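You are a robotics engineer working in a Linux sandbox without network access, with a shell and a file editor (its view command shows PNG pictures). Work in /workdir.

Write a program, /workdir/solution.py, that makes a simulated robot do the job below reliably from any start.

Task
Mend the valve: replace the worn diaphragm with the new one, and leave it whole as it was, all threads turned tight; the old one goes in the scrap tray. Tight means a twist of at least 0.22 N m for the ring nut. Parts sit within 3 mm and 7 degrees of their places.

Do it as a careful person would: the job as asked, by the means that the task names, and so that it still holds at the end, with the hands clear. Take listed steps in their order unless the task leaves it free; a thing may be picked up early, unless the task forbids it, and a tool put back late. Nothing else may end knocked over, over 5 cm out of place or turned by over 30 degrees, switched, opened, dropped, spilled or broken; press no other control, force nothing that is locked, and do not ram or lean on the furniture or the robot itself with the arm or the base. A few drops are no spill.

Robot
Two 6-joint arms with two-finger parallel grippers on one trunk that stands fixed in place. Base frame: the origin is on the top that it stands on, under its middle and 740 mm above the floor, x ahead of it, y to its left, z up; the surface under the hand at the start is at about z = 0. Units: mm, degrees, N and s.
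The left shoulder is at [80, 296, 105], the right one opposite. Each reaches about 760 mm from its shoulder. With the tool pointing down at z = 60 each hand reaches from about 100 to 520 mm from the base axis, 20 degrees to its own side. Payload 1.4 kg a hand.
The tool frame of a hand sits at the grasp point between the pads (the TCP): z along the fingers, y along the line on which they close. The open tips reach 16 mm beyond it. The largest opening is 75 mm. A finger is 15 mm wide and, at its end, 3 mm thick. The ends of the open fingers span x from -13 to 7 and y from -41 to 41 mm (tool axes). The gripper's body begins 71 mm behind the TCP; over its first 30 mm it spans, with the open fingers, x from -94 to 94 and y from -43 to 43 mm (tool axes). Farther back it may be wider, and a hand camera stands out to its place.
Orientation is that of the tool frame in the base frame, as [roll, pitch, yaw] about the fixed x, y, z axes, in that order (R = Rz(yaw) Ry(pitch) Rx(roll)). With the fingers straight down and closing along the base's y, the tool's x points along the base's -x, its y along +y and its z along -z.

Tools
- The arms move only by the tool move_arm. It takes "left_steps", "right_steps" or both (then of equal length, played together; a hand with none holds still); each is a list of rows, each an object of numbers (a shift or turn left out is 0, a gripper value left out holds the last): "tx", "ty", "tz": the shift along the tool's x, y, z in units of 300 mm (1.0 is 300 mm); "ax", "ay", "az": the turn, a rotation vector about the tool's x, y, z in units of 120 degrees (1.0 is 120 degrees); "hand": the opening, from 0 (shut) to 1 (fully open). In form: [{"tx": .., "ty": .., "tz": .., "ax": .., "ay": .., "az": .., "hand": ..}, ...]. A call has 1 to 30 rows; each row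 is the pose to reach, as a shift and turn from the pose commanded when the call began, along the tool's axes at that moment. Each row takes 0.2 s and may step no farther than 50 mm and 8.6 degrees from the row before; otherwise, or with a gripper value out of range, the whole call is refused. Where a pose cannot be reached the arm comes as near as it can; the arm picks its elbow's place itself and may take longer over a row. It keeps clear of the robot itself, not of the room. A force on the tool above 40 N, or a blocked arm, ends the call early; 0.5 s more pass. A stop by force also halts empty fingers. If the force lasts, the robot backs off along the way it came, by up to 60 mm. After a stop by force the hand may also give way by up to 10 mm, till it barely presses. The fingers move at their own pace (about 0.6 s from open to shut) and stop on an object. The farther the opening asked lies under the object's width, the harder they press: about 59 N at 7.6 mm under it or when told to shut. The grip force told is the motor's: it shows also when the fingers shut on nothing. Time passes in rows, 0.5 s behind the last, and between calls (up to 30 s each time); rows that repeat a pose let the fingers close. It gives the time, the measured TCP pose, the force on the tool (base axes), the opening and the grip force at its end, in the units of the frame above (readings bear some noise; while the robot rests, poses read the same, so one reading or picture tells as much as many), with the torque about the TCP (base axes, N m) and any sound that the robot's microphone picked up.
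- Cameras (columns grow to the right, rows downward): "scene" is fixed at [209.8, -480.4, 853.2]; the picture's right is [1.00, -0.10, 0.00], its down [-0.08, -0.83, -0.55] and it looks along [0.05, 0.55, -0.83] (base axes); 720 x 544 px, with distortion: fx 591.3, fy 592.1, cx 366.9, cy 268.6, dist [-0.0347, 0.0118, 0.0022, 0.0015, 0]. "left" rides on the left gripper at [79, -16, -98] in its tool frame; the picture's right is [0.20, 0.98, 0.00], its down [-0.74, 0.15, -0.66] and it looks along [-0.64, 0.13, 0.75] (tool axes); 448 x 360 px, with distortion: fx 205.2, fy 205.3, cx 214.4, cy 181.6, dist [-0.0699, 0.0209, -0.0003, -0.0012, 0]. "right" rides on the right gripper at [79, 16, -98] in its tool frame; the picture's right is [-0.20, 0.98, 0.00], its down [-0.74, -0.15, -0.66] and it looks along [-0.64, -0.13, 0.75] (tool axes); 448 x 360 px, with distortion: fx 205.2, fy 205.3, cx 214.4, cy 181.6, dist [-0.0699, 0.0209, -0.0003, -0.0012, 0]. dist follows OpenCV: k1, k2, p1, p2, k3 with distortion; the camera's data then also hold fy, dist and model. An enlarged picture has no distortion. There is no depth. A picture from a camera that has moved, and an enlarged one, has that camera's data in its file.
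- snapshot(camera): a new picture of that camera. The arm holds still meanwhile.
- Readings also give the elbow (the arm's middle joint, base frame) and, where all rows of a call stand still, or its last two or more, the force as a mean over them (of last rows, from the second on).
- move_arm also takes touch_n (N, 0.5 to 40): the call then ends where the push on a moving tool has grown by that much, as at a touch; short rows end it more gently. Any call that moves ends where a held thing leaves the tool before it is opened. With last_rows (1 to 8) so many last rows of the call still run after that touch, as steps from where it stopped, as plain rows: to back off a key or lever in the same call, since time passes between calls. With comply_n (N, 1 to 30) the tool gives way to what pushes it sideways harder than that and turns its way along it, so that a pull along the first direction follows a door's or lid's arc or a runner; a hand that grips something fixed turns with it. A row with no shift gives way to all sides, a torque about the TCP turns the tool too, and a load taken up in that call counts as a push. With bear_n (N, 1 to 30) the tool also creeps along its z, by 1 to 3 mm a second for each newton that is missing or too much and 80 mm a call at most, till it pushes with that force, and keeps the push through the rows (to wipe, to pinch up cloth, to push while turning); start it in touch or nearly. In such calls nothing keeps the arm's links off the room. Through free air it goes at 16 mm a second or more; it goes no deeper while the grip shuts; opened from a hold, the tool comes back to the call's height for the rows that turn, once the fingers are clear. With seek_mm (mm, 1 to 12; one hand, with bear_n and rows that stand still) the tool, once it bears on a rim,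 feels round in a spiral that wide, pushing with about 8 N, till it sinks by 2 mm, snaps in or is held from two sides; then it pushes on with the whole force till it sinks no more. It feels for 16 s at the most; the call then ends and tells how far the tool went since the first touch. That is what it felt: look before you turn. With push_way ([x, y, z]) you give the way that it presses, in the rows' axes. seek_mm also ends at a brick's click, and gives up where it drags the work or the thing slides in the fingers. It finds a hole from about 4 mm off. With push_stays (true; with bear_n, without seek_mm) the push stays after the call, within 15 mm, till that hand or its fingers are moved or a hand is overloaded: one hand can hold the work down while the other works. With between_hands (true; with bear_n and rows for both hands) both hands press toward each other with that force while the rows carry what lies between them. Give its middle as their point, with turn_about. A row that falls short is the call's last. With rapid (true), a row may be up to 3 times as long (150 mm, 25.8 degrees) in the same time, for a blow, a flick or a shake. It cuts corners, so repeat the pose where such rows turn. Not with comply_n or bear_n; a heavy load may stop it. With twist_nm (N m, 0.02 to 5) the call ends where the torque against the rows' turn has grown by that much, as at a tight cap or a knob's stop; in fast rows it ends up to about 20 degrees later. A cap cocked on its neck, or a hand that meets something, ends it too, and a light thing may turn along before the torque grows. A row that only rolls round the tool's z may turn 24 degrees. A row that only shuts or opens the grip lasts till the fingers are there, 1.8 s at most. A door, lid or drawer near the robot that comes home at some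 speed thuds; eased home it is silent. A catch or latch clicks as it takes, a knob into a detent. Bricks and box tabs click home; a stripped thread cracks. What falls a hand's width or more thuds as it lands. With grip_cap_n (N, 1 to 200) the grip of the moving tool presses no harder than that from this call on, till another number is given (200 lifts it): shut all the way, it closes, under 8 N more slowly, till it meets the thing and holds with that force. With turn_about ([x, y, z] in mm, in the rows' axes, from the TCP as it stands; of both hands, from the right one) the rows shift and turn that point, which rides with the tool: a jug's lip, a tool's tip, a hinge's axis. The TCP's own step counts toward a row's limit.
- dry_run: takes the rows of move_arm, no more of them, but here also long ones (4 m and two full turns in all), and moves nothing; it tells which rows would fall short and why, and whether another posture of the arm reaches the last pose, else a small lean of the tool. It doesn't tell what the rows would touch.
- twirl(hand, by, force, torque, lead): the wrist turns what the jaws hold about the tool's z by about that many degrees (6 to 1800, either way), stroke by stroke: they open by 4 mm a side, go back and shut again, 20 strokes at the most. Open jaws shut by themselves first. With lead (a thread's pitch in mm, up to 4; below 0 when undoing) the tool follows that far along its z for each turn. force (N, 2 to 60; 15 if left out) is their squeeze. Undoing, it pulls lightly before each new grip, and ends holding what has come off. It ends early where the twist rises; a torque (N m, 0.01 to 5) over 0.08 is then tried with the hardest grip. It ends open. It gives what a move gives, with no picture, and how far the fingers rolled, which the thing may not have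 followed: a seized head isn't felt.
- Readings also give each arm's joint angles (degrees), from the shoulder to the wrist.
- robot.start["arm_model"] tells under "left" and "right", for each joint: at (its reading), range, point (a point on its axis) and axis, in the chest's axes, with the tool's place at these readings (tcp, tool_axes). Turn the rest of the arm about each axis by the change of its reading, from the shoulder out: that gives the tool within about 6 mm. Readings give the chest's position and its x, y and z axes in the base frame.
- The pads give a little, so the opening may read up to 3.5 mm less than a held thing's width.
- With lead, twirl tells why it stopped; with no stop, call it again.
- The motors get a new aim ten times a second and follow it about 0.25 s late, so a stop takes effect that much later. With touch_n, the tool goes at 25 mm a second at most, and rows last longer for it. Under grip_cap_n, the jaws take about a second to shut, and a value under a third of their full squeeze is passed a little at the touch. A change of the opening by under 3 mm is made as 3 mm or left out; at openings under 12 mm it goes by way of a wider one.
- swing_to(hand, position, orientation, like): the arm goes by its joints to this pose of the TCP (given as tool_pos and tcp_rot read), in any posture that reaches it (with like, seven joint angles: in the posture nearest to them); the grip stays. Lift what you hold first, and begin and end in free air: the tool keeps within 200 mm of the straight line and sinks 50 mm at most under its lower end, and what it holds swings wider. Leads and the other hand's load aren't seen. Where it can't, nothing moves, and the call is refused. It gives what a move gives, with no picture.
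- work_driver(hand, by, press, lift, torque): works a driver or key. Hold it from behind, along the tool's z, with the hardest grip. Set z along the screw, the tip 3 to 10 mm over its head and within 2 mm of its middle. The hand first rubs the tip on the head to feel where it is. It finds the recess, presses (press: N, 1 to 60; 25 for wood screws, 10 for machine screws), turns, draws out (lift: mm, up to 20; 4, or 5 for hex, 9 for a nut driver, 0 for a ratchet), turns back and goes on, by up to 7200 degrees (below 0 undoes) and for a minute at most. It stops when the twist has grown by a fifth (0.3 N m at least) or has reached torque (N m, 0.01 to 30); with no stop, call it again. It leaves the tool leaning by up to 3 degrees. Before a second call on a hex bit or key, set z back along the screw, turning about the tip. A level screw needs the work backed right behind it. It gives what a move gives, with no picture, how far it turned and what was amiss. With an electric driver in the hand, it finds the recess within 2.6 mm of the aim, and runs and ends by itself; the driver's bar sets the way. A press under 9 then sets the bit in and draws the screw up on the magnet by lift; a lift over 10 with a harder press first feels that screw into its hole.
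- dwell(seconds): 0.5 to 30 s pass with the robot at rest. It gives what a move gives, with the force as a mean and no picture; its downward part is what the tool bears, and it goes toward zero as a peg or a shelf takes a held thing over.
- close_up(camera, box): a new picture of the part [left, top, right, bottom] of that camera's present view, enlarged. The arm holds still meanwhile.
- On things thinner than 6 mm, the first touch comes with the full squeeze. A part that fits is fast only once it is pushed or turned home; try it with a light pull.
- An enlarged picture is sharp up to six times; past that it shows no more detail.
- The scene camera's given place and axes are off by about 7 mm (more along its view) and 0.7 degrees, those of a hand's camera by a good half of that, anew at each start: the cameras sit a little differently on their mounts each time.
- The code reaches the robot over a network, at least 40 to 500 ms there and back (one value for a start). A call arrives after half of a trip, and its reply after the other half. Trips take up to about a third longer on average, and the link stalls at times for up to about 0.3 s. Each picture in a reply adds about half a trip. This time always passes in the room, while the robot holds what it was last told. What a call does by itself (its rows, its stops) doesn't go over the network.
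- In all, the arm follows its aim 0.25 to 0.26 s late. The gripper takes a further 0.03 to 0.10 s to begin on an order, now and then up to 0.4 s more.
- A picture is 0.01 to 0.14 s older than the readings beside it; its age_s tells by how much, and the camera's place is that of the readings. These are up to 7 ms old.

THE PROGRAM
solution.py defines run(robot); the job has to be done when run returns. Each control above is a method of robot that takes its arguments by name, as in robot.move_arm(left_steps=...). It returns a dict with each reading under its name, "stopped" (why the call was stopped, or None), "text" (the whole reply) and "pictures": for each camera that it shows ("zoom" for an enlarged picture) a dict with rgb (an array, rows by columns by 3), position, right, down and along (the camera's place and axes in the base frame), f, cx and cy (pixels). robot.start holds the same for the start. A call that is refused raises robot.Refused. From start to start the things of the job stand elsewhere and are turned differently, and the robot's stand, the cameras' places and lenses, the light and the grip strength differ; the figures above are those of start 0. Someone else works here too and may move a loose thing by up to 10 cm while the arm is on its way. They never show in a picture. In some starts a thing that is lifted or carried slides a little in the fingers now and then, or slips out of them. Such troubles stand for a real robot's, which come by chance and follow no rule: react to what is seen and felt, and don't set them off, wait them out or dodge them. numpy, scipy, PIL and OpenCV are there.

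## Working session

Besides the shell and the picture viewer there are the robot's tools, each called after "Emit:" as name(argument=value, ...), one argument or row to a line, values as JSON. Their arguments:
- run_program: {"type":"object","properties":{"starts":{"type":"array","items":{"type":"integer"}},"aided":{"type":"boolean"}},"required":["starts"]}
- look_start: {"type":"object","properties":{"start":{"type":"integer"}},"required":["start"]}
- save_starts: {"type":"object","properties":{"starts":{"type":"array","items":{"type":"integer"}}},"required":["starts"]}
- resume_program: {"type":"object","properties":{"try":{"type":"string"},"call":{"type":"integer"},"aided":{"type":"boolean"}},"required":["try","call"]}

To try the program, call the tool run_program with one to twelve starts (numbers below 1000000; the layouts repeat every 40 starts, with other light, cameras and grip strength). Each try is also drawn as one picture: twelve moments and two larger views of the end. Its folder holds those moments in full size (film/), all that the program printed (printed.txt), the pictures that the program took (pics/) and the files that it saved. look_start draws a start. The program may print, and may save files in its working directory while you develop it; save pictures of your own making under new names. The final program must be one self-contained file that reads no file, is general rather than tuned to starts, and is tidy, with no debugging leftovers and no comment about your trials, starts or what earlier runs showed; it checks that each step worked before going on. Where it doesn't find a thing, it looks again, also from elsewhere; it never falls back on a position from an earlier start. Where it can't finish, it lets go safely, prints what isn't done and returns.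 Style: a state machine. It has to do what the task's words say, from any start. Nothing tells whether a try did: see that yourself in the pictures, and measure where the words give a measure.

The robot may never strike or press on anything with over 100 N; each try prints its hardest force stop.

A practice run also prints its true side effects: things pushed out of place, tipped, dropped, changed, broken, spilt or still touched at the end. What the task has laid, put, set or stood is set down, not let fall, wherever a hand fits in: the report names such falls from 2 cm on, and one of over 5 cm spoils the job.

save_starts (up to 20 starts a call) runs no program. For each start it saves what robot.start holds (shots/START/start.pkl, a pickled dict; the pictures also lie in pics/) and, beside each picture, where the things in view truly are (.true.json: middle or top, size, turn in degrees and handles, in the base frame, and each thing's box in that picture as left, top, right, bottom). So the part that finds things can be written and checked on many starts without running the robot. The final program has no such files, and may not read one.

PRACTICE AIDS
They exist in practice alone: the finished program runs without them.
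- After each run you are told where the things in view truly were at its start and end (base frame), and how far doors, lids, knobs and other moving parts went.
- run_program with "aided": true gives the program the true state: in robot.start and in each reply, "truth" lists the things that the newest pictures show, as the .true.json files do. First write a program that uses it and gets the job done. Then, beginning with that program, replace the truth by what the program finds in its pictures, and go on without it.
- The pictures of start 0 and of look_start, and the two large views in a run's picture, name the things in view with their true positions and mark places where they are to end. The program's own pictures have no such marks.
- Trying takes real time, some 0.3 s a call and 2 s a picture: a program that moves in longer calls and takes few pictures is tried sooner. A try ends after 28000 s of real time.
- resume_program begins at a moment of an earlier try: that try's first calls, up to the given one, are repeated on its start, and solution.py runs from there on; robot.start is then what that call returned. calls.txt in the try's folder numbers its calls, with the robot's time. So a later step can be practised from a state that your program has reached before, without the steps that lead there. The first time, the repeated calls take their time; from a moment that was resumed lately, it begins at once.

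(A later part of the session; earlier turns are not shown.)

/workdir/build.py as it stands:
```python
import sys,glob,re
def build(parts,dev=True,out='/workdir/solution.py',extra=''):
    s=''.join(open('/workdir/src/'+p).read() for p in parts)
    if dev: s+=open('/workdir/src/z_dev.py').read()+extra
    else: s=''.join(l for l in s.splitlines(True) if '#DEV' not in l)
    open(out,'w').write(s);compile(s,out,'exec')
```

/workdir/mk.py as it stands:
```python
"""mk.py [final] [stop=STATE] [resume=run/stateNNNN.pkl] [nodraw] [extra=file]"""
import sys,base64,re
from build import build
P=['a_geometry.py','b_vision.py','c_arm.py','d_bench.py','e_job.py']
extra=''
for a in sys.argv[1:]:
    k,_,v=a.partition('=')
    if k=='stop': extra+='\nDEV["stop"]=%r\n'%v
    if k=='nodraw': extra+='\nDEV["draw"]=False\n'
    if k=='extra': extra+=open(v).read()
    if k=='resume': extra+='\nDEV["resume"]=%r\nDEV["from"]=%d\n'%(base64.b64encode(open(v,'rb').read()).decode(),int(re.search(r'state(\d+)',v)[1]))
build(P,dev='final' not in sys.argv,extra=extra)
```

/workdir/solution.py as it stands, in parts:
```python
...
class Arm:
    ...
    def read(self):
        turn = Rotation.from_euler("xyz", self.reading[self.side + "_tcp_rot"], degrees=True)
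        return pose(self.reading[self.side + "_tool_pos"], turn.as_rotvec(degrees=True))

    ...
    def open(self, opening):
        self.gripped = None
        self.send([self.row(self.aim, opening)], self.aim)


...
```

```bash
cd /workdir && cat src/d_bench.py
```

```text
# ------------------------------------------------------------------------------ the things

@dataclass(eq=False)
class Thing:
    """Something to be found by its colour. Its frame lies in the middle of its foot."""
    name: str
    shape: list
    colour: str
    turns: tuple = (0,)  # The turns about its z that are tried when it is sought.
    frame: np.ndarray = None
    seated: bool = False  # Whether it sits in the valve.

    @property
    def twirl(self):
        """How far its turn about z is left free in a fit."""
        return 15 if len(self.turns) > 1 else 0.01

    @property
    def top(self):
        return max(s.corners[:, 2].max() for s in self.shape)

    def solids(self):
        return [] if self.frame is None else placed(self.shape, self.frame)


@dataclass(eq=False)
class Part(Thing):
    """A part of the valve, or the parts that are carried together."""
    width: float = 0  # Between the fingers.
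    opening: float = 0  # Of the fingers, to pass over it.
    slack: float = 16  # By how much the fingers open to let it go.
    grip: float = 0  # Height of the grasp above its foot.
    seat: float = 0  # Height of its foot in the valve.
    entry: float = 0  # Height of its foot when it has just come clear of the valve.
    hanging: list = None  # Its shape in the air, where that differs.
    holder: Arm = None
    hold: np.ndarray = None  # Its frame in the holder's tool frame.

    @property
    def hover(self):
        """How far above the grasp the finger tips are well clear of it."""
        return self.top + 40 - self.grip

    @property
    def slid(self):
        """Whether it hangs too low in the fingers to be carried safely."""
        return inverse(self.hold)[2, 3] > self.grip + 5

    def fills(self, arm):
        return arm.holding and abs(arm.opening - self.width) < 4

    def planned_hold(self, lean):
        return inverse(tool_pose((-3, 0, self.grip), 0, lean))

    def solids(self):
        return placed(self.hanging or self.shape, self.holder.tool @ self.hold) if self.holder else super().solids()


def diaphragm(name, colour):
    return Part(name, diaphragm_shape(colour), colour, width=13.5, opening=30, slack=9, grip=27, seat=62, entry=70)


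class Obstacles:
    """Solids as the upright prisms that hold them."""

    def __init__(self, solids):
        self.prisms = [(ConvexHull(s.corners[:, :2]).equations, s.corners[:, 2].max()) for s in solids]

    def gaps(self, points):
        """How far each point lies beside and above each prism."""
        beside = [(points[:, :2] @ edges[:, :2].T + edges[:, 2]).max(axis=1) for edges, _ in self.prisms]
        return np.array(beside), np.array([points[:, 2] - top for _, top in self.prisms])

    def clearance(self, points):
        return np.maximum(*self.gaps(points)).min()

    def lift(self, points):
        """How far the points must rise to pass well over everything near them."""
        beside, above = self.gaps(points)
        return np.max(18 - above[beside < 25], initial=0)


# ------------------------------------------------------------------------------- the bench

FOUND, SPOTTED = 0.55, 0.62  # The share of an outline that must be seen, where it is expected and elsewhere.
CELL = 10
CELLS = np.stack(np.meshgrid(np.arange(0, 600, CELL), np.arange(-650, 650, CELL), 0), axis=-1)[:, :, 0]


class Bench:
    """What is known of the things on the mat, and how the arms get about among them."""

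    def __init__(self, robot):
        self.arms = [Arm(robot, "left"), Arm(robot, "right")]
        self.scene = Camera(robot, "scene")
        self.trunk = [lathe([(r, 0), (r, top)], "dark", at, 16, traced=False)
                      for at, r, top in [((0, 0), 45, 100)] + [(arm.base, 72, 165) for arm in self.arms]]
        self.body = Thing("valve body", BODY, "steel")
        self.tray = Thing("scrap tray", TRAY, "brass", turns=tuple(range(0, 180, 30)))
        self.worn, self.new = diaphragm("worn diaphragm", "brown"), diaphragm("new diaphragm", "white")
        self.piston = Part("piston", PISTON + placed(SPRING, pose((0, 0, 22))), "brass",
                           width=27.5, opening=50, grip=19, seat=76, entry=88)
        self.cylinder = Part("air cylinder", CYLINDER + NUT, "blue", width=36.5, opening=66, grip=40, seat=70,
                             entry=133, hanging=CYLINDER + placed(NUT, pose((0, 0, NUT_TIGHT - 70))))
        self.parts = [self.worn, self.new, self.piston, self.cylinder]
        self.bare = np.zeros(CELLS.shape[:2], bool)
        self.fitter = None  # The arm that works at the valve.

    def load(self, arm):
        return next((part for part in self.parts if part.holder is arm), None)

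    def solids(self, *but):
        return [s for thing in (self.body, self.tray, *self.parts) if thing not in but for s in thing.solids()]

    def around(self, thing):
        """Everything else that a picture of the thing may show."""
        return self.solids(thing) + [s for arm in self.arms for s in arm.fingers()]

    def in_valve(self, height):
        """The frame on the valve's axis at this height."""
        place = self.body.frame[:2, 3]
        return pose((*place, height), (0, 0, self.fitter.heading(place)))

    def seat(self, part):
        part.frame, part.seated, part.holder = self.in_valve(part.seat), True, None

    # ---- finding things

    def measure(self, camera, shape, guess, spread, others, span=0):
        """The shape's pose in a close-up of where it should be; None if it is not seen there."""
        picture = camera.close_up(apply(guess, corners_of(shape)), 6 + span)
        found, score = locate(picture, shape, guess, spread, others, span) if picture else (None, 0)
        return found if score > FOUND else None

    def sight(self, arm, doubt=1):
        """Correct the arm's readings by a look at the valve's body."""
        for doubt in (doubt, 3 * doubt):
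            found = self.measure(arm.camera, BODY, self.body.frame, np.repeat((3, 1), 3) * doubt,
                                 self.around(self.body), span=4 * doubt)
            if found is not None:
                arm.tool = self.body.frame @ inverse(found) @ arm.tool
                return
        raise Trouble("the valve is not seen")

    def spot(self, camera, thing, picture=None, doubt=1):
        """Seek the thing all over the camera's view. Returns whether it was found."""
        picture, others = picture or camera.snapshot(), self.around(thing)
        spread = np.r_[np.array([15, 15, 4, 1.5, 1.5]) * doubt, thing.twirl]
        span = 10 + np.ptp(corners_of(thing.shape), axis=0).max() / 8
        for place in patches(picture, thing.shape, thing.colour, others)[:3]:
            guesses = [pose(place, (0, 0, turn)) for turn in thing.turns]
            zoom = camera.close_up(np.vstack([apply(guess, corners_of(thing.shape)) for guess in guesses]), span)
            fits = [locate(zoom, thing.shape, guess, spread, others, span) for guess in guesses if zoom]
            frame, score = max(fits, key=lambda fit: fit[1], default=(None, 0))
            dev_spot(camera, thing, place, frame, score)  #DEV
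            if score > SPOTTED:
                thing.frame = frame
                return True
        return False

    def sweep(self):
        """The hands' cameras, each when it has come to its next point of view."""
        for arm in sorted(self.arms, key=lambda arm: self.load(arm) is not None):
            for swing in (-60, -5, 50):
                self.travel(arm, arm.lookout(swing * arm.outward))
                yield arm.camera

    def seek(self, thing, doubt=1):
        """Seek the thing from all points of view. Returns whether it was found."""
        return any(self.spot(camera, thing, doubt=doubt) for camera in chain([self.scene], self.sweep(), [self.scene]))

    def search(self, thing, doubt=1):
        if not self.seek(thing, doubt):
            raise Trouble(f"the {thing.name} is not found")

    def find_valve(self):
        """Find the whole valve, choose the arm for it, and level both arms' readings by it."""
        self.body.frame = None
        for part in self.parts:
            part.frame = None
        shape = BODY + placed(self.cylinder.hanging, pose((0, 0, self.cylinder.seat)))
        valve = Thing("valve", shape, "blue", turns=tuple(range(0, 180, 30)))
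        self.search(valve, doubt=3)
        place = valve.frame[:2, 3]
        self.arms.sort(key=lambda arm: length(place - arm.base))
        self.fitter = self.arms[0]
        for arm in reversed(self.arms):
            self.travel(arm, arm.lookout(arm.heading(place)))
            if self.spot(arm.camera, valve, doubt=3):
                tip = np.degrees(np.cross(valve.frame[:3, 2], (0, 0, 1)))
                level = upright(nudge(valve.frame, np.r_[0, 0, 0, tip], arm.tool[:3, 3]))
                arm.tool = level @ inverse(valve.frame) @ arm.tool
            elif arm is self.fitter:
                raise Trouble("the valve is not seen from close by")
        self.body.frame = level
        for part in (self.worn, self.piston, self.cylinder):
            self.seat(part)

    def survey(self):
        """Note from all points of view where the mat is bare, and find the tray and the new diaphragm."""
        for camera in self.sweep():
            picture = camera.snapshot()
            self.bare |= picture.shows_mat(CELLS)
            for thing in (self.tray, self.new):
                if thing.frame is None:
                    self.spot(camera, thing, picture)
        for thing in (self.tray, self.new):
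            if thing.frame is None:
                self.search(thing, doubt=2)

    # ---- choosing poses and ways

    def stance(self, arm, part, hold, place, *but):
        """The best frame for the part to stand in at this place while it is held like this, or None."""
        obstacles, hand = Obstacles(self.solids(part, *but) + self.trunk), hand_points(part.opening)
        sight_line = np.linspace((0, 0, 12), apply(inverse(hold), arm.mount[:3, 3]), 12)[1:]
        options = []
        for roll in range(-80, 81, 20):
            frame = pose(place, (0, 0, arm.heading(place) + roll))
            clearance = obstacles.clearance(apply(frame @ inverse(hold), hand))
            view = obstacles.clearance(apply(frame, sight_line))
            if clearance > 3:
                options.append((abs(roll) / 10 - min(clearance, 22) - min(view, 14), roll, frame))
        for _, _, frame in sorted(options):
            if all(arm.room(raised(frame, height) @ inverse(hold)) > 4 for height in (part.hover, 0)):
                return frame
        return None

    def fitting(self, arm, part, hold):
        """The part's frame on its seat, if it can be worked there while it is held like this; else None."""
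        heights = (part.seat, part.entry + 12)
        if arm is self.fitter and all(arm.room(self.in_valve(z) @ inverse(hold)) > 1 for z in heights):
            return self.in_valve(part.seat)
        return None

    def free_spot(self, part, takers):
        """A frame on the bare mat where the part can be set down, and taken up again by these arms."""
        arm, cells = part.holder, CELLS.reshape(-1, 3)
        apart = Obstacles(self.solids(part) + self.trunk).gaps(cells)[0].min(axis=0)
        known = ndimage.median_filter(self.bare, 3) | (apart < 35).reshape(self.bare.shape)
        room = ndimage.distance_transform_edt(np.pad(known, 1))[1:-1, 1:-1] * CELL
        bare = room.ravel()
        merit = np.minimum(apart, 100) - 0.2 * np.linalg.norm(cells - (arm.tool @ part.hold)[:3, 3], axis=1)
        for user in {arm, *takers}:
            outward = cells[:, :2] - user.base
            reach = np.linalg.norm(outward, axis=1)
            merit -= np.maximum(235 - reach, 0) + 0.3 * np.maximum(reach - 310, 0) + 2 * np.maximum(reach - 460, 0)
            # The gripper's body overhangs the spot on its outward side.
            beyond = (cells[:, :2] - cells[0, :2] + 45 * outward / np.maximum(reach, 1)[:, None]) / CELL
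            bare = np.minimum(bare, ndimage.map_coordinates(room, beyond.T[::-1], order=1) - 15)
        merit += np.minimum(bare, 80)
        merit[(bare < 40) | (apart < 45)] = -np.inf
        for index in np.argsort(-merit)[:120:3]:
            frame = self.stance(arm, part, part.hold, cells[index]) if np.isfinite(merit[index]) else None
            if frame is not None and all(self.stance(taker, part, part.planned_hold(LEAN), cells[index]) is not None
                                         for taker in takers):
                return frame
        raise Trouble(f"there is no free spot for the {part.name}")

    def way(self, arm, goal):
        """Poses along the straight line to the goal, but wide of the arm's base and over what is in between.

        A part is carried as low as that allows.
        """
        start, part = arm.tool, self.load(arm)
        points = hand_points(arm.opening)
        if part:
            points = np.vstack([points, apply(inverse(start), corners_of(part.solids()))[::4]])
        obstacles = Obstacles(self.solids(part) + self.trunk)
        ends = [end[:3, 3] - (*arm.base, 0) for end in (start, goal)]
        nearest = min(length(ends[0][:2]), length(ends[1][:2]), 230)
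        first, last = (pose(turn=(0, 0, -bearing(end))) @ frame for end, frame in zip(ends, (start, goal)))
        frames = []
        for share in np.linspace(0, 1, 3 + int(length(ends[1] - ends[0]) / 22)):
            place = ends[0] + share * (ends[1] - ends[0])
            frame = nudge(first, share * gap(first, last))
            height = min(start[2, 3], goal[2, 3]) if part and 0 < share < 1 else place[2]
            frame[:3, 3] = max(length(place[:2]), nearest), 0, height
            frames.append(pose((*arm.base, 0), (0, 0, bearing(place))) @ frame)
        heights = np.array([frame[2, 3] + obstacles.lift(apply(frame, points)) for frame in frames])
        heights = np.minimum(np.maximum.accumulate(heights), np.maximum.accumulate(heights[::-1])[::-1])
        heights = np.maximum(heights, np.r_[heights[:1], heights[:-1]].clip(max=heights[1:].max()))
        return [raised(frame, height - frame[2, 3]) for frame, height in zip(frames, heights)]

    def travel(self, arm, goal, opening=None):
        """Take the hand through free air to the goal, with the other arm out of its way."""
        self.go_home(*(other for other in self.arms if other is not arm))
        self.cross(arm, goal, opening)

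    def cross(self, arm, goal, opening=None):
        first, *way = self.way(arm, goal)
        if first[2, 3] > arm.tool[2, 3] + 8:
            arm.go(first, pace=20)
        arm.go(*way, opening=opening)
        if way[-1][2, 3] > goal[2, 3] + 5:
            arm.go(goal, pace=20)

    def go_home(self, *arms):
        for arm in arms:
            if length(gap(arm.tool, arm.home)[:3]) > 40:
                self.cross(arm, arm.home)
```

```bash
cd /workdir && sed -n 1,330p src/e_job.py
```

```text
# ------------------------------------------------------------------------ handling the parts

class Handling(Bench):
    """Taking parts up and putting them down."""

    def review(self, arm, thing, span):
        """Look again at a thing near the hand. Returns whether it is where it was; if not, it is sought."""
        if thing.seated:
            self.sight(arm, span / 4)
            return True
        spread = (span, span, min(span / 2, 6), 1.5, 1.5, thing.twirl)
        found = self.measure(arm.camera, thing.shape, thing.frame, spread, self.around(thing), span)
        if found is not None:
            thing.frame = found
        elif not self.spot(arm.camera, thing):
            self.search(thing)
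        return found is not None

    def feel(self, part):
        if not part.fills(part.holder):
            raise Trouble(f"the {part.name} has left the fingers")

    def check_hold(self, part):
        """Make sure that the part is in the fingers, and see how it sits there; it may have slid or swung."""
        arm = part.holder
        self.feel(part)
        shape, others, held = part.hanging or part.shape, self.around(part), arm.tool @ part.hold
        picture = arm.camera.close_up(apply(held, corners_of(shape)), 16)
        best = (agreement(picture, placed(shape, held), others), held)
        for slide, span in ((0, 0), (0, 4), (0, 12), (10, 6), (20, 6), (30, 6)):
            spread = (1 + span / 2, 0.5, 1 + span / 2, 1, 2 + 0.8 * span, 0.01)
            frame, _ = locate(picture, shape, raised(held, -slide), spread, others, span)
            best = max(best, (agreement(picture, placed(shape, frame), others), frame), key=lambda fit: fit[0])
            if best[0] > 0.8:
                break
        dev_note("hold", np.array([best[0]]), gap(np.eye(4), inverse(held) @ best[1]), slide, span)  #DEV
        if best[0] < 0.6:
            raise Trouble(f"the {part.name} is not seen in the fingers")
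        part.hold = inverse(arm.tool) @ best[1]

    def grasps(self, part):
        """Each arm, hold and frame in which the part can be taken; the handiest first."""
        for arm, lean in product(self.arms, (LEAN, 3, 27)):
            hold = part.planned_hold(lean)
            frame = self.fitting(arm, part, hold) if part.seated else self.stance(arm, part, hold, part.frame[:3, 3])
            if frame is not None:
                yield arm, hold, frame

    def pick(self, part, arm, hold, frame):
        """Take the part up. If it is no longer in its place, only find it anew; if it slides, put it back."""
        def stand():
            """The part's frame, stood upright about the place where the pads will lie."""
            pads = np.array([0, 0, part.grip - 10])
            return pose(apply(part.frame, pads) - pads, (0, 0, bearing(frame[:3, 0])))

        self.travel(arm, raised(stand(), part.hover) @ inverse(hold), part.opening)
        if not self.review(arm, part, span=16):
            return
        arm.go(raised(stand(), 12) @ inverse(hold), pace=5, touch_n=15)
        if not self.review(arm, part, span=4):
            return
        arm.check(arm.shift(gap(arm.tool @ hold, stand()) * (1, 1, 1, 0, 0, 0), pace=5, touch_n=15))
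        arm.settle(stand(), (1.3, 2.6), hold, tries=2)
        arm.grip(25)
        seated, part.seated = part.seated, False
        part.holder, part.hold = arm, inverse(arm.tool) @ stand()
        part.hold[1, 3] = 0
        self.feel(part)
        if seated:
            self.draw_out(part)
            return
        arm.check(arm.shift((0, 0, 32, 0, 0, 0), pace=8))
        self.check_hold(part)
        if part.slid:
            self.set_down(part, stand())

    def draw_out(self, part):
        """Lift the gripped part out of the valve. If it is held back or slides, it is left on its seat."""
        arm = part.holder
        held_back = arm.glide(self.in_valve(part.entry + 12), part.hold, touch_n=20) and part.fills(arm)
        if not held_back:
            self.check_hold(part)
        if held_back or part.slid:
            arm.glide(self.in_valve(part.seat), part.hold, touch_n=12)
            arm.bear(3)
            self.let_go(part)
            self.seat(part)
        if held_back:
            raise Stuck(f"the {part.name} is held back")

    def fetch(self, part, target):
        """Get the part into a hand for which target(arm, hold) gives a frame, and return that frame.

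        Where one grasp does not serve at both ends, the part is set down on the way.
        """
        for _ in range(8):
            if part.holder:
                frame = target(part.holder, part.hold)
                if frame is not None:
                    return frame
                self.park(part, [arm for arm in self.arms if target(arm, part.planned_hold(LEAN)) is not None][:1])
                continue
            grasps = list(self.grasps(part))
            if not grasps:
                raise Trouble(f"the {part.name} cannot be reached")
            self.pick(part, *next((grasp for grasp in grasps if target(*grasp[:2]) is not None), grasps[0]))
        raise Trouble(f"the {part.name} could not be fetched")

    def let_go(self, part):
        arm = part.holder
        part.frame, part.holder = arm.tool @ part.hold, None
        arm.open(part.width + part.slack)
        arm.check(arm.shift((0, 0, part.hover + 8, 0, 0, 0), pace=8))

    def set_down(self, part, frame):
        """Lower the part from just above the frame until it is felt to stand, and let go."""
        arm = part.holder
        self.check_hold(part)
        arm.go(raised(frame, 10) @ inverse(part.hold), pace=10)
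        arm.bear(3)
        self.feel(part)
        dev_note("stands", gap(frame, arm.tool @ part.hold))  #DEV
        if gap(frame, arm.tool @ part.hold)[2] > 8:
            raise Trouble(f"the {part.name} does not come to stand")
        self.let_go(part)

    def park(self, part, takers):
        arm, frame = part.holder, self.free_spot(part, takers)
        self.travel(arm, raised(frame, 30) @ inverse(part.hold))
        self.set_down(part, frame)
        self.review(arm, part, span=8)

    def take_out(self, part):
        """Stand a part of the valve on the mat."""
        self.fetch(part, lambda arm, hold: hold)
        self.park(part, [self.fitter])

    def scrap(self, part):
        """Stand the part in the tray."""
        tray = self.tray

        def floor():
            return tray.frame[:3, 3] + (0, 0, TRAY_FLOOR)

        for _ in range(6):
            if not part.holder and (abs(apply(inverse(tray.frame), part.frame[:3, 3])) < (50, 40, 25)).all():
                return
            frame = self.fetch(part, lambda arm, hold: self.stance(arm, part, hold, floor(), tray))
            arm = part.holder
            self.travel(arm, raised(frame, tray.top + 18) @ inverse(part.hold))
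            if self.review(arm, tray, span=20):
                frame[:3, 3] = floor()
                arm.go(raised(frame, tray.top + 10) @ inverse(part.hold), pace=10)
                self.set_down(part, frame)
                if not self.review(arm, tray, span=12):
                    self.search(part)
        raise Trouble(f"the {part.name} does not get into the tray")

    def line_up(self, part, entry):
        """Bring the held part to this frame over the valve, by looks at both."""
        arm = part.holder
        for _ in range(5):
            self.sight(arm)
            self.check_hold(part)
            miss = gap(arm.tool @ part.hold, entry)
            if length(miss[:2]) < 1 and abs(miss[2]) < 3.5 and length(miss[3:5]) < 2.5:
                return
            arm.settle(entry, (0.8, 3), part.hold, tries=6, detour=(0, 7, 7))

    def fit(self, part):
        """Put the part on its seat in the valve. If it catches on the rim, draw it back and aim anew."""
        seat = self.fetch(part, lambda arm, hold: self.fitting(arm, part, hold))
        arm, entry = self.fitter, self.in_valve(part.entry + 5)
        self.travel(arm, raised(entry, 7) @ inverse(part.hold))
        allowance = np.eye(4)
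        for _ in range(4):
            self.line_up(part, allowance @ entry)
            if not arm.glide(allowance @ seat, part.hold, touch_n=12):
                arm.bear(4)
            self.sight(arm)
            self.feel(part)
            miss = gap(arm.tool @ part.hold, seat)
            dev_note("seated miss", miss)  #DEV
            if abs(miss[2]) < 2.5 and length(miss[:2]) < 5:
                break
            allowance = pose((*np.clip(0.7 * miss[:2], -1.5, 1.5), 0))
            arm.glide(raised(entry, 7), part.hold)
        else:
            raise Trouble(f"the {part.name} does not go home")
        self.let_go(part)
        self.seat(part)
        self.sight(arm)
        found = self.measure(arm.camera, part.shape, part.frame, (2, 2, 3, 3, 3, 0.01), self.around(part), 4)
        dev_note("released", None if found is None else gap(part.frame, found))  #DEV
        if found is not None and (found[2, 3] > part.seat + 4 or tilt(found) > 7):
            part.frame = found
            raise Trouble(f"the {part.name} sits askew")

    def check_spring(self):
        arm = self.fitter
        self.travel(arm, self.in_valve(165) @ tool_pose((0, 0, 0), 0, LEAN))
        self.sight(arm, 2)
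        coils = apply(self.piston.frame, list(product(range(-6, 7, 2), range(-6, 7, 2), range(38, 49))))
        picture = arm.camera.close_up(coils, 15)
        dev_note("spring", picture.shows_mat(coils).mean())  #DEV
        if picture.shows_mat(coils).mean() > 0.85:
            raise Trouble("the spring is not on the piston")

    # ---- after trouble

    def free_hand(self, arm):
        """Open and raise the hand, unless it has a sound hold of a part. What it held counts as lost."""
        part = self.load(arm)
        if part:
            with suppress(Trouble):
                self.check_hold(part)
                return
            if part.fills(arm):
                arm.glide(upright(arm.tool @ part.hold), part.hold, touch_n=12)
            part.frame, part.holder = None, None
        arm.open(arm.opening + 14)
        arm.shift((0, 0, max(170 - arm.tool[2, 3], 0), 0, 0, 0), pace=12)
        if part and length(gap(arm.tool, self.body.frame)[:2]) < 30:
            self.look_in_valve(part)

    def look_in_valve(self, part):
        """Seek the part on its seat and on the rim above it. Returns whether it is there."""
        arm = self.fitter
        self.travel(arm, arm.lookout(arm.heading(self.body.frame[:3, 3])))
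        self.sight(arm, 3)
        for height in np.linspace(part.seat, part.entry, 3):
            found = self.measure(arm.camera, part.shape, self.in_valve(height), (4, 4, 6, 10, 10, 0.01),
                                 self.around(part), span=12)
            if found is not None and length(gap(found, self.body.frame)[:2]) < 15:
                part.frame, part.seated = found, True
                dev_note("in valve", part.name, gap(self.in_valve(part.seat), found))  #DEV
                return True
        return False

    def take_stock(self):
        """Seek each part that is lost, or in whose place the scene camera shows nothing but mat."""
        picture = self.scene.snapshot()
        around = np.array([(x, y, 10) for x, y in product(range(-30, 31, 4), repeat=2)])
        for part in self.parts:
            if part.holder or part.seated:
                continue
            if part.frame is None or picture.shows_mat(part.frame[:3, 3] + around).mean() > 0.96:
                part.frame = None
                if not (self.seek(part, doubt=2) or self.look_in_valve(part)):
                    raise Trouble(f"the {part.name} is not found")

    def empty_hands(self):
        """Set down what is held: on a free spot, or else right where it is."""
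        for part in self.parts:
            with suppress(Trouble):
                if part.holder:
                    self.park(part, [])
            with suppress(Trouble):
                if part.holder:
                    part.holder.glide(upright(part.holder.tool @ part.hold), part.hold, touch_n=12)
                    self.let_go(part)


# ---------------------------------------------------------------------------------- the nut

class Nut:
    """Turning the ring nut, with the fingers reaching down on both sides of the cylinder."""

    STROKE = 110  # The wrist rolls this far to each side.
    PITCH = 1.5
    OPENING = 72

    def __init__(self, bench):
        self.bench, self.arm = bench, bench.fitter
        self.level = NUT_TIGHT + 24.5  # Of the TCP: the tips reach the nut, and the jaws' slides clear the cylinder.

    def over(self, height, roll=0, lean=0):
        return self.bench.in_valve(height) @ tool_pose((0, 0, 0), -roll, lean)

    @contextmanager
    def straddled(self):
        bench, arm = self.bench, self.arm
        above = self.over(bench.cylinder.seat + bench.cylinder.top + 40, lean=LEAN)
        bench.travel(arm, above, FULL_OPENING)
        bench.sight(arm, 3)
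        try:
            arm.go(self.over(115), pace=5, touch_n=15)
            bench.sight(arm)
            arm.settle(self.over(115), (1.5, 4), tries=2)
            arm.check(arm.glide(self.over(self.level + 2), touch_n=15))
            bench.sight(arm)
            yield
        finally:
            self.release(arm.wrist)
            arm.go(self.over(115, arm.wrist), pace=8)
            self.release(0)
            arm.go(above, pace=12)

    def release(self, roll):
        """Let go of the nut and roll the wrist to this angle."""
        arm = self.arm
        if arm.opening < self.OPENING - 5:
            arm.open(self.OPENING)
        if abs(roll - arm.wrist) > 3:
            if arm.tool[2, 3] < self.level - 2:
                arm.shift((0, 0, self.level - arm.tool[2, 3], 0, 0, 0))
            arm.roll(roll - arm.wrist)

    def grip(self, roll, force):
        """Take a new grip with the wrist rolled so far: higher if the jaws are blocked, lower if they pass over."""
        arm = self.arm
        for _ in range(3):
            self.release(roll)
            arm.settle(self.over(self.level, roll), (1.3, 2.2))
            arm.grip(force)
            if 50 < arm.opening < 57:
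                return
            self.level += 3 if arm.opening > 50 else -3
            dev_note("level", self.level)  #DEV
        raise Trouble("the fingers missed the nut")

    def where(self):
        """The nut's pose, seen with the fingers open beside it."""
        bench = self.bench
        self.release(0)
        bench.sight(self.arm)
        others = bench.around(bench.cylinder) + placed(CYLINDER, bench.cylinder.frame)
        guess = bench.in_valve((NUT_TIGHT + NUT_FREE) / 2)
```

```bash
cd /workdir && sed -n 331,900p src/e_job.py
```

```text
        found = bench.measure(self.arm.camera, NUT, guess, (1, 1, 4, 2, 2, 0.01), others, span=6)
        if found is None:
            raise Trouble("the nut is not seen")
        dev_note("nut", found[:3, 3], tilt(found))  #DEV
        return found

    def is_free(self):
        """Whether the gripped nut follows a light pull."""
        arm, before = self.arm, self.arm.tool[2, 3]
        arm.shift((0, 0, 14, 0, 0, 0), pace=5)
        free = arm.tool[2, 3] - before > 3.5
        dev_note("rise", arm.tool[2, 3] - before)  #DEV
        if free:
            arm.shift((0, 0, 8, 0, 0, 0), pace=5)
        arm.shift((0, 0, -22 if free else -14, 0, 0, 0), pace=5)
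        return free

    def undo(self):
        arm = self.arm
        with self.straddled():
            height = self.where()[2, 3]
            for stroke in range(12):
                self.grip(self.STROKE, 40 if stroke == 0 else 25)
                for half in range(2):
                    arm.check(arm.roll(-self.STROKE))
                    height = min(height + self.PITCH * self.STROKE / 360, NUT_FREE)
                    if height > NUT_FREE - 0.8 and self.is_free():
                        return
                    arm.shift((0, 0, self.PITCH * self.STROKE / 360, 0, 0, 0))
        raise Trouble("the nut does not come off")

    def run_down(self):
        """Screw the nut on until it resists. Returns the twist that reads while it runs freely."""
        arm, running = self.arm, [0.1]
        for stroke in range(12):
            self.grip(-self.STROKE, 25)
            if stroke == 0:
                arm.shift((0, 0, -4, 0, 0, 0))
            if arm.roll(2 * self.STROKE, pace=12, twist_nm=0.2):
                return np.median(running)
            running.append(arm.twist)
        raise Trouble("the nut does not take the thread")

    def pull_up(self, twist):
        """Creep on until the twist reads so much. Returns whether it came to that."""
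        self.grip(-20, 32)
        for _ in range(14):
            self.arm.roll(2)
            if self.arm.twist > twist:
                return True
        return False

    def tighten(self):
        """Returns whether the nut is tight and right down; if it is not, it has jammed."""
        with self.straddled():
            for _ in range(4):
                running = self.run_down()
                if self.pull_up(running + TWIST_MARGIN + TIGHT_TWIST):
                    found = self.where()
                    return found[2, 3] < NUT_TIGHT + 2 and tilt(found) < 4
        raise Trouble("the nut does not get tight")


# ---------------------------------------------------------------------------------- the job

class State(Enum):
    """The steps of the job in their order, each named by what it leaves done."""
    SURVEY = "things found"
    UNDO_NUT = "ring nut undone"
    LIFT_CYLINDER = "air cylinder taken off"
    LIFT_PISTON = "piston and spring taken out"
    SCRAP_DIAPHRAGM = "worn diaphragm in the scrap tray"
    FIT_DIAPHRAGM = "new diaphragm fitted"
    FIT_PISTON = "piston fitted"
    CHECK_SPRING = "spring in place"
    FIT_CYLINDER = "air cylinder fitted"
    TIGHTEN_NUT = "ring nut tight"
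    WITHDRAW = "hands clear"
    DONE = None

    def onward(self):
        """This state and those that follow it."""
        states = list(State)
        return states[states.index(self):]


class Job:
    """The state machine. A step that meets trouble is tried again from what is then seen."""

    TRIES = 5

    def __init__(self, robot):
        self.bench, self.troubles = Handling(robot), (Trouble, robot.Refused)
        self.state, self.failures = State.SURVEY, Counter()

    def run(self):
        while self.state is not State.DONE:
            dev_state(self)  #DEV
            try:
                self.step()
                print("Done:", self.state.value)
                self.state = self.state.onward()[1]
            except self.troubles as trouble:
                print("Trouble:", trouble)
                dev_trouble(self)  #DEV
                self.state = self.recover(trouble)

    def step(self):
        bench = self.bench
        if self.state not in (State.SURVEY, State.WITHDRAW):
            bench.take_stock()
        {
            State.SURVEY: self.survey,
            State.UNDO_NUT: lambda: Nut(bench).undo(),
            State.LIFT_CYLINDER: lambda: bench.take_out(bench.cylinder),
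            State.LIFT_PISTON: lambda: bench.take_out(bench.piston),
            State.SCRAP_DIAPHRAGM: lambda: bench.scrap(bench.worn),
            State.FIT_DIAPHRAGM: lambda: bench.fit(bench.new),
            State.FIT_PISTON: lambda: bench.fit(bench.piston),
            State.CHECK_SPRING: bench.check_spring,
            State.FIT_CYLINDER: lambda: bench.fit(bench.cylinder),
            State.TIGHTEN_NUT: self.tighten,
            State.WITHDRAW: lambda: bench.go_home(*bench.arms),
        }[self.state]()

    def survey(self):
        bench = self.bench
        bench.go_home(*bench.arms)
        for arm in bench.arms:
            if not arm.calibrate():
                bench.travel(arm, arm.lookout(0))
                if not arm.calibrate():
                    raise Trouble(f"the {arm.side} camera does not show its fingers")
        bench.find_valve()
        bench.survey()

    def tighten(self):
        nut = Nut(self.bench)
        if not nut.tighten():
            nut.undo()
            raise Jammed("the nut jammed before it was down")

    def recover(self, trouble):
        """Free the hands, and return the state to go on with."""
        self.failures[self.state] += 1
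        self.free_hands()
        if self.failures[self.state] >= self.TRIES:
            self.give_up()
            return State.DONE
        if isinstance(trouble, Stuck) and self.state is State.LIFT_CYLINDER:
            return State.UNDO_NUT
        return State.FIT_CYLINDER if isinstance(trouble, Jammed) else self.state

    def free_hands(self):
        for arm in self.bench.arms:
            with suppress(*self.troubles):
                self.bench.free_hand(arm)

    def give_up(self):
        bench = self.bench
        for action in (bench.empty_hands, self.free_hands, lambda: bench.go_home(*bench.arms)):
            with suppress(*self.troubles):
                action()
        print("Not done:", "; ".join(state.value for state in self.state.onward()[:-1]))


def run(robot):
    robot = DevRobot(robot)  #DEV
    if DEV.get("resume"): return dev_resume(robot).run()  #DEV
    Job(robot).run()
```

```bash
cd /workdir && python3 mk.py && python3 -c "import ast;ast.parse(open('solution.py').read())" && grep -c dev_inject solution.py; df -h /workdir | tail -1; du -sh runs
```

```text
1
/dev/vda        252G  4.5G   77G   6% /
3.0G	runs
```

Emit:
run_program(
  starts=[165,170,171,103,131,176,177,178,179,180,181,182],
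  aided=true,
)

```text
start 165: the program ran to its end; ended at 463 s after 306 calls; force stops 0; side effects: none; picture: runs/028_start165/film.png
truly, at the start (base frame, mm): new diaphragm middle [291.0, -360.0, 13.0], turned -79.0 degrees; air cylinder middle [310.0, -150.0, 107.0], turned -90.0 degrees; ring nut middle [310.0, -150.0, 72.0], turned -90.0 degrees; scrap tray top [370.0, -480.0, 4.0], turned -90.0 degrees; leaflet middle [519.0, -116.0, 133.0], turned -84.0 degrees; scrap tray middle [370.0, -480.0, 16.0], turned -90.0 degrees
truly, at the end (base frame, mm): air cylinder middle [311.0, -150.0, 107.0], turned -89.0 degrees; ring nut middle [310.0, -150.0, 72.0], turned -62.0 degrees; worn diaphragm middle [373.0, -484.0, 17.0], turned -152.0 degrees; scrap tray top [370.0, -480.0, 4.0], turned -90.0 degrees; scrap tray middle [370.0, -480.0, 16.0], turned -90.0 degrees

start 170: the program ran to its end; ended at 496 s after 323 calls; force stops 0; side effects: none; picture: runs/028_start170/film.png
truly, at the start (base frame, mm): new diaphragm middle [290.0, -225.0, 13.0], turned 112.0 degrees; air cylinder middle [310.0, -100.0, 107.0], turned -90.0 degrees; ring nut middle [310.0, -100.0, 72.0], turned -90.0 degrees; scrap tray top [370.0, -430.0, 4.0], turned -90.0 degrees; scrap tray middle [370.0, -430.0, 16.0], turned -90.0 degrees; leaflet middle [513.0, -94.0, 133.0], turned -95.0 degrees
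truly, at the end (base frame, mm): air cylinder middle [310.0, -100.0, 107.0], turned -89.0 degrees; ring nut middle [310.0, -100.0, 72.0], turned -1.0 degrees; worn diaphragm middle [371.0, -432.0, 17.0], turned -151.0 degrees; scrap tray top [370.0, -430.0, 4.0], turned -90.0 degrees; scrap tray middle [370.0, -430.0, 16.0], turned -90.0 degrees

start 171: the program ran to its end; ended at 548 s after 322 calls; force stops 0; side effects: none; picture: runs/028_start171/film.png
truly, at the start (base frame, mm): new diaphragm middle [242.0, 14.0, 13.0], turned 103.0 degrees; air cylinder middle [310.0, 100.0, 107.0], turned -90.0 degrees; ring nut middle [310.0, 100.0, 72.0], turned -90.0 degrees; scrap tray top [346.0, -145.0, 4.0], turned -135.0 degrees; leaflet middle [486.0, 184.0, 133.0], turned -89.0 degrees; scrap tray middle [346.0, -145.0, 16.0], turned -135.0 degrees
truly, at the end (base frame, mm): air cylinder middle [310.0, 100.0, 107.0], turned -91.0 degrees; ring nut middle [310.0, 100.0, 72.0], turned -2.0 degrees; leaflet middle [486.0, 184.0, 133.0], turned -89.0 degrees
#196 Trouble: the left arm was stopped: its hold is lost

start 103: the program ran to its end; ended at 419 s after 308 calls; force stops 0; side effects: none; picture: runs/028_start103/film.png
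truly, at the start (base frame, mm): new diaphragm middle [395.0, -407.0, 13.0], turned -4.0 degrees; air cylinder middle [310.0, -200.0, 107.0], turned -90.0 degrees; ring nut middle [310.0, -200.0, 72.0], turned -90.0 degrees; scrap tray top [263.0, -414.0, 4.0], turned 120.0 degrees; leaflet middle [601.0, -254.0, 133.0], turned -90.0 degrees; scrap tray middle [263.0, -414.0, 16.0], turned 120.0 degrees
truly, at the end (base frame, mm): air cylinder middle [310.0, -200.0, 107.0], turned -85.0 degrees; ring nut middle [310.0, -200.0, 72.0], turned -55.0 degrees; worn diaphragm middle [267.0, -417.0, 17.0], turned -139.0 degrees; scrap tray top [263.0, -414.0, 4.0], turned 120.0 degrees; scrap tray middle [263.0, -414.0, 16.0], turned 120.0 degrees

start 131: the program ran to its end; ended at 534 s after 363 calls; force stops 0; side effects: none; picture: runs/028_start131/film.png
truly, at the start (base frame, mm): new diaphragm middle [242.0, 14.0, 13.0], turned 103.0 degrees; air cylinder middle [310.0, 100.0, 107.0], turned -90.0 degrees; ring nut middle [310.0, 100.0, 72.0], turned -90.0 degrees; scrap tray top [346.0, -145.0, 4.0], turned -135.0 degrees; leaflet middle [486.0, 184.0, 133.0], turned -89.0 degrees; scrap tray middle [346.0, -145.0, 16.0], turned -135.0 degrees
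truly, at the end (base frame, mm): air cylinder middle [310.0, 99.0, 107.0], turned -91.0 degrees; ring nut middle [310.0, 100.0, 72.0], turned -63.0 degrees; scrap tray middle [346.0, -145.0, 16.0], turned -135.0 degrees; leaflet middle [486.0, 184.0, 133.0], turned -89.0 degrees

start 176: the program ran to its end; ended at 721 s after 511 calls; force stops 0; side effects: none; picture: runs/028_start176/film.png
truly, at the start (base frame, mm): new diaphragm middle [362.0, -119.0, 13.0], turned 140.0 degrees; air cylinder middle [310.0, 100.0, 107.0], turned -90.0 degrees; ring nut middle [310.0, 100.0, 72.0], turned -90.0 degrees; scrap tray top [240.0, -98.0, 4.0], turned -37.0 degrees; leaflet middle [612.0, 174.0, 133.0], turned -105.0 degrees; scrap tray middle [240.0, -98.0, 16.0], turned -37.0 degrees
truly, at the end (base frame, mm): new diaphragm middle [309.0, 100.0, 75.0], turned 154.0 degrees; valve piston middle [165.0, 66.0, 15.0], turned -116.0 degrees; return spring middle [166.0, 65.0, 36.0], turned -116.0 degrees; air cylinder middle [311.0, 262.0, 37.0], turned -61.0 degrees; ring nut middle [311.0, 262.0, 9.0], turned 31.0 degrees; worn diaphragm middle [239.0, -100.0, 17.0], turned -116.0 degrees; scrap tray top [240.0, -98.0, 4.0], turned -37.0 degrees; scrap tray middle [240.0, -98.0, 16.0], turned -37.0 degrees
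#268 Trouble: the piston does not go home
#321 Trouble: the piston does not go home
#382 Trouble: the piston does not go home
#442 Trouble: the piston does not go home
#493 Trouble: the piston does not go home
#511 Not done: piston fitted; spring in place; air cylinder fitted; ring nut tight; hands clear

start 177: the program ran to its end; ended at 438 s after 336 calls; force stops 0; side effects: none; picture: runs/028_start177/film.png
truly, at the start (base frame, mm): new diaphragm middle [330.0, -396.0, 13.0], turned -110.0 degrees; air cylinder middle [260.0, -200.0, 107.0], turned -90.0 degrees; ring nut middle [260.0, -200.0, 72.0], turned -90.0 degrees; scrap tray top [320.0, -530.0, 4.0], turned -90.0 degrees; scrap tray middle [320.0, -530.0, 16.0], turned -90.0 degrees; leaflet middle [582.0, -280.0, 133.0], turned -94.0 degrees
truly, at the end (base frame, mm): air cylinder middle [261.0, -200.0, 107.0], turned -89.0 degrees; ring nut middle [260.0, -200.0, 72.0], turned -98.0 degrees; worn diaphragm middle [322.0, -531.0, 17.0], turned -158.0 degrees; scrap tray top [320.0, -530.0, 4.0], turned -90.0 degrees; scrap tray middle [320.0, -530.0, 16.0], turned -90.0 degrees

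start 178: the program ran to its end; ended at 436 s after 315 calls; force stops 0; side effects: none; picture: runs/028_start178/film.png
truly, at the start (base frame, mm): new diaphragm middle [309.0, -377.0, 13.0], turned 23.0 degrees; air cylinder middle [260.0, -200.0, 107.0], turned -90.0 degrees; ring nut middle [260.0, -200.0, 72.0], turned -90.0 degrees; scrap tray top [196.0, -395.0, 4.0], turned -97.0 degrees; scrap tray middle [196.0, -395.0, 16.0], turned -97.0 degrees; leaflet middle [544.0, -205.0, 133.0], turned -83.0 degrees
truly, at the end (base frame, mm): air cylinder middle [260.0, -200.0, 107.0], turned -94.0 degrees; ring nut middle [260.0, -200.0, 72.0], turned -65.0 degrees; worn diaphragm middle [193.0, -396.0, 17.0], turned -93.0 degrees; scrap tray top [196.0, -395.0, 4.0], turned -97.0 degrees; scrap tray middle [196.0, -395.0, 16.0], turned -97.0 degrees

start 179: the program ran to its end; ended at 500 s after 323 calls; force stops 0; side effects: none; picture: runs/028_start179/film.png
truly, at the start (base frame, mm): new diaphragm middle [277.0, -453.0, 13.0], turned 163.0 degrees; air cylinder middle [310.0, -150.0, 107.0], turned -90.0 degrees; ring nut middle [310.0, -150.0, 72.0], turned -90.0 degrees; scrap tray top [393.0, -253.0, 4.0], turned -109.0 degrees; scrap tray middle [393.0, -253.0, 16.0], turned -109.0 degrees; leaflet middle [635.0, -159.0, 133.0], turned -91.0 degrees
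truly, at the end (base frame, mm): air cylinder middle [310.0, -151.0, 107.0], turned -91.0 degrees; ring nut middle [310.0, -150.0, 72.0], turned -63.0 degrees; worn diaphragm middle [397.0, -254.0, 17.0], turned -113.0 degrees; scrap tray middle [393.0, -253.0, 16.0], turned -109.0 degrees

start 180: the program ran to its end; ended at 539 s after 316 calls; force stops 0; side effects: none; picture: runs/028_start180/film.png
truly, at the start (base frame, mm): new diaphragm middle [336.0, 57.0, 13.0], turned 48.0 degrees; air cylinder middle [310.0, 200.0, 107.0], turned -90.0 degrees; ring nut middle [310.0, 200.0, 72.0], turned -90.0 degrees; scrap tray top [370.0, -130.0, 4.0], turned -90.0 degrees; scrap tray middle [370.0, -130.0, 16.0], turned -90.0 degrees; leaflet middle [598.0, 80.0, 133.0], turned -92.0 degrees
truly, at the end (base frame, mm): air cylinder middle [311.0, 200.0, 107.0], turned -90.0 degrees; ring nut middle [310.0, 200.0, 72.0], turned -65.0 degrees; worn diaphragm middle [371.0, -134.0, 17.0], turned -122.0 degrees; scrap tray top [370.0, -130.0, 4.0], turned -90.0 degrees; scrap tray middle [370.0, -130.0, 16.0], turned -90.0 degrees

start 181: the program ran to its end; ended at 265 s after 207 calls; force stops 0; side effects: none; picture: runs/028_start181/film.png
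truly, at the start (base frame, mm): new diaphragm middle [147.0, -239.0, 13.0], turned 122.0 degrees; air cylinder middle [210.0, -100.0, 107.0], turned -90.0 degrees; ring nut middle [210.0, -100.0, 72.0], turned -90.0 degrees; scrap tray top [270.0, -430.0, 4.0], turned -90.0 degrees; scrap tray middle [270.0, -430.0, 16.0], turned -90.0 degrees; leaflet middle [499.0, -102.0, 133.0], turned -107.0 degrees
truly, at the end (base frame, mm): new diaphragm middle [147.0, -239.0, 13.0], turned 122.0 degrees; valve piston middle [101.0, -63.0, 15.0], turned -82.0 degrees; return spring middle [101.0, -63.0, 36.0], turned -82.0 degrees; air cylinder middle [142.0, 58.0, 37.0], turned -66.0 degrees; ring nut middle [142.0, 57.0, 9.0], turned 24.0 degrees; worn diaphragm middle [272.0, -431.0, 17.0], turned -175.0 degrees; scrap tray top [270.0, -430.0, 4.0], turned -90.0 degrees; scrap tray middle [270.0, -430.0, 16.0], turned -90.0 degrees; leaflet middle [499.0, -102.0, 133.0], turned -107.0 degrees
#168 Trouble: row 1 steps farther than a row can; nothing moved
#175 Trouble: the right arm was stopped: fell short
#182 Trouble: the right arm was stopped: fell short
#189 Trouble: the right arm was stopped: fell short
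#196 Trouble: the right arm was stopped: fell short
#206 Not done: new diaphragm fitted; piston fitted; spring in place; air cylinder fitted; ring nut tight; hands cle

start 182: the program ran to its end; ended at 499 s after 310 calls; force stops 0; side effects: none; picture: runs/028_start182/film.png
truly, at the start (base frame, mm): new diaphragm middle [180.0, -134.0, 13.0], turned -149.0 degrees; air cylinder middle [310.0, 100.0, 107.0], turned -90.0 degrees; ring nut middle [310.0, 100.0, 72.0], turned -90.0 degrees; scrap tray top [336.0, -95.0, 4.0], turned 88.0 degrees; scrap tray middle [336.0, -95.0, 16.0], turned 88.0 degrees; leaflet middle [598.0, 87.0, 133.0], turned -89.0 degrees
truly, at the end (base frame, mm): air cylinder middle [310.0, 100.0, 107.0], turned -89.0 degrees; ring nut middle [310.0, 100.0, 72.0], turned -5.0 degrees; worn diaphragm middle [334.0, -97.0, 17.0], turned -108.0 degrees; scrap tray top [336.0, -95.0, 4.0], turned 88.0 degrees; scrap tray middle [336.0, -95.0, 16.0], turned 88.0 degrees
```

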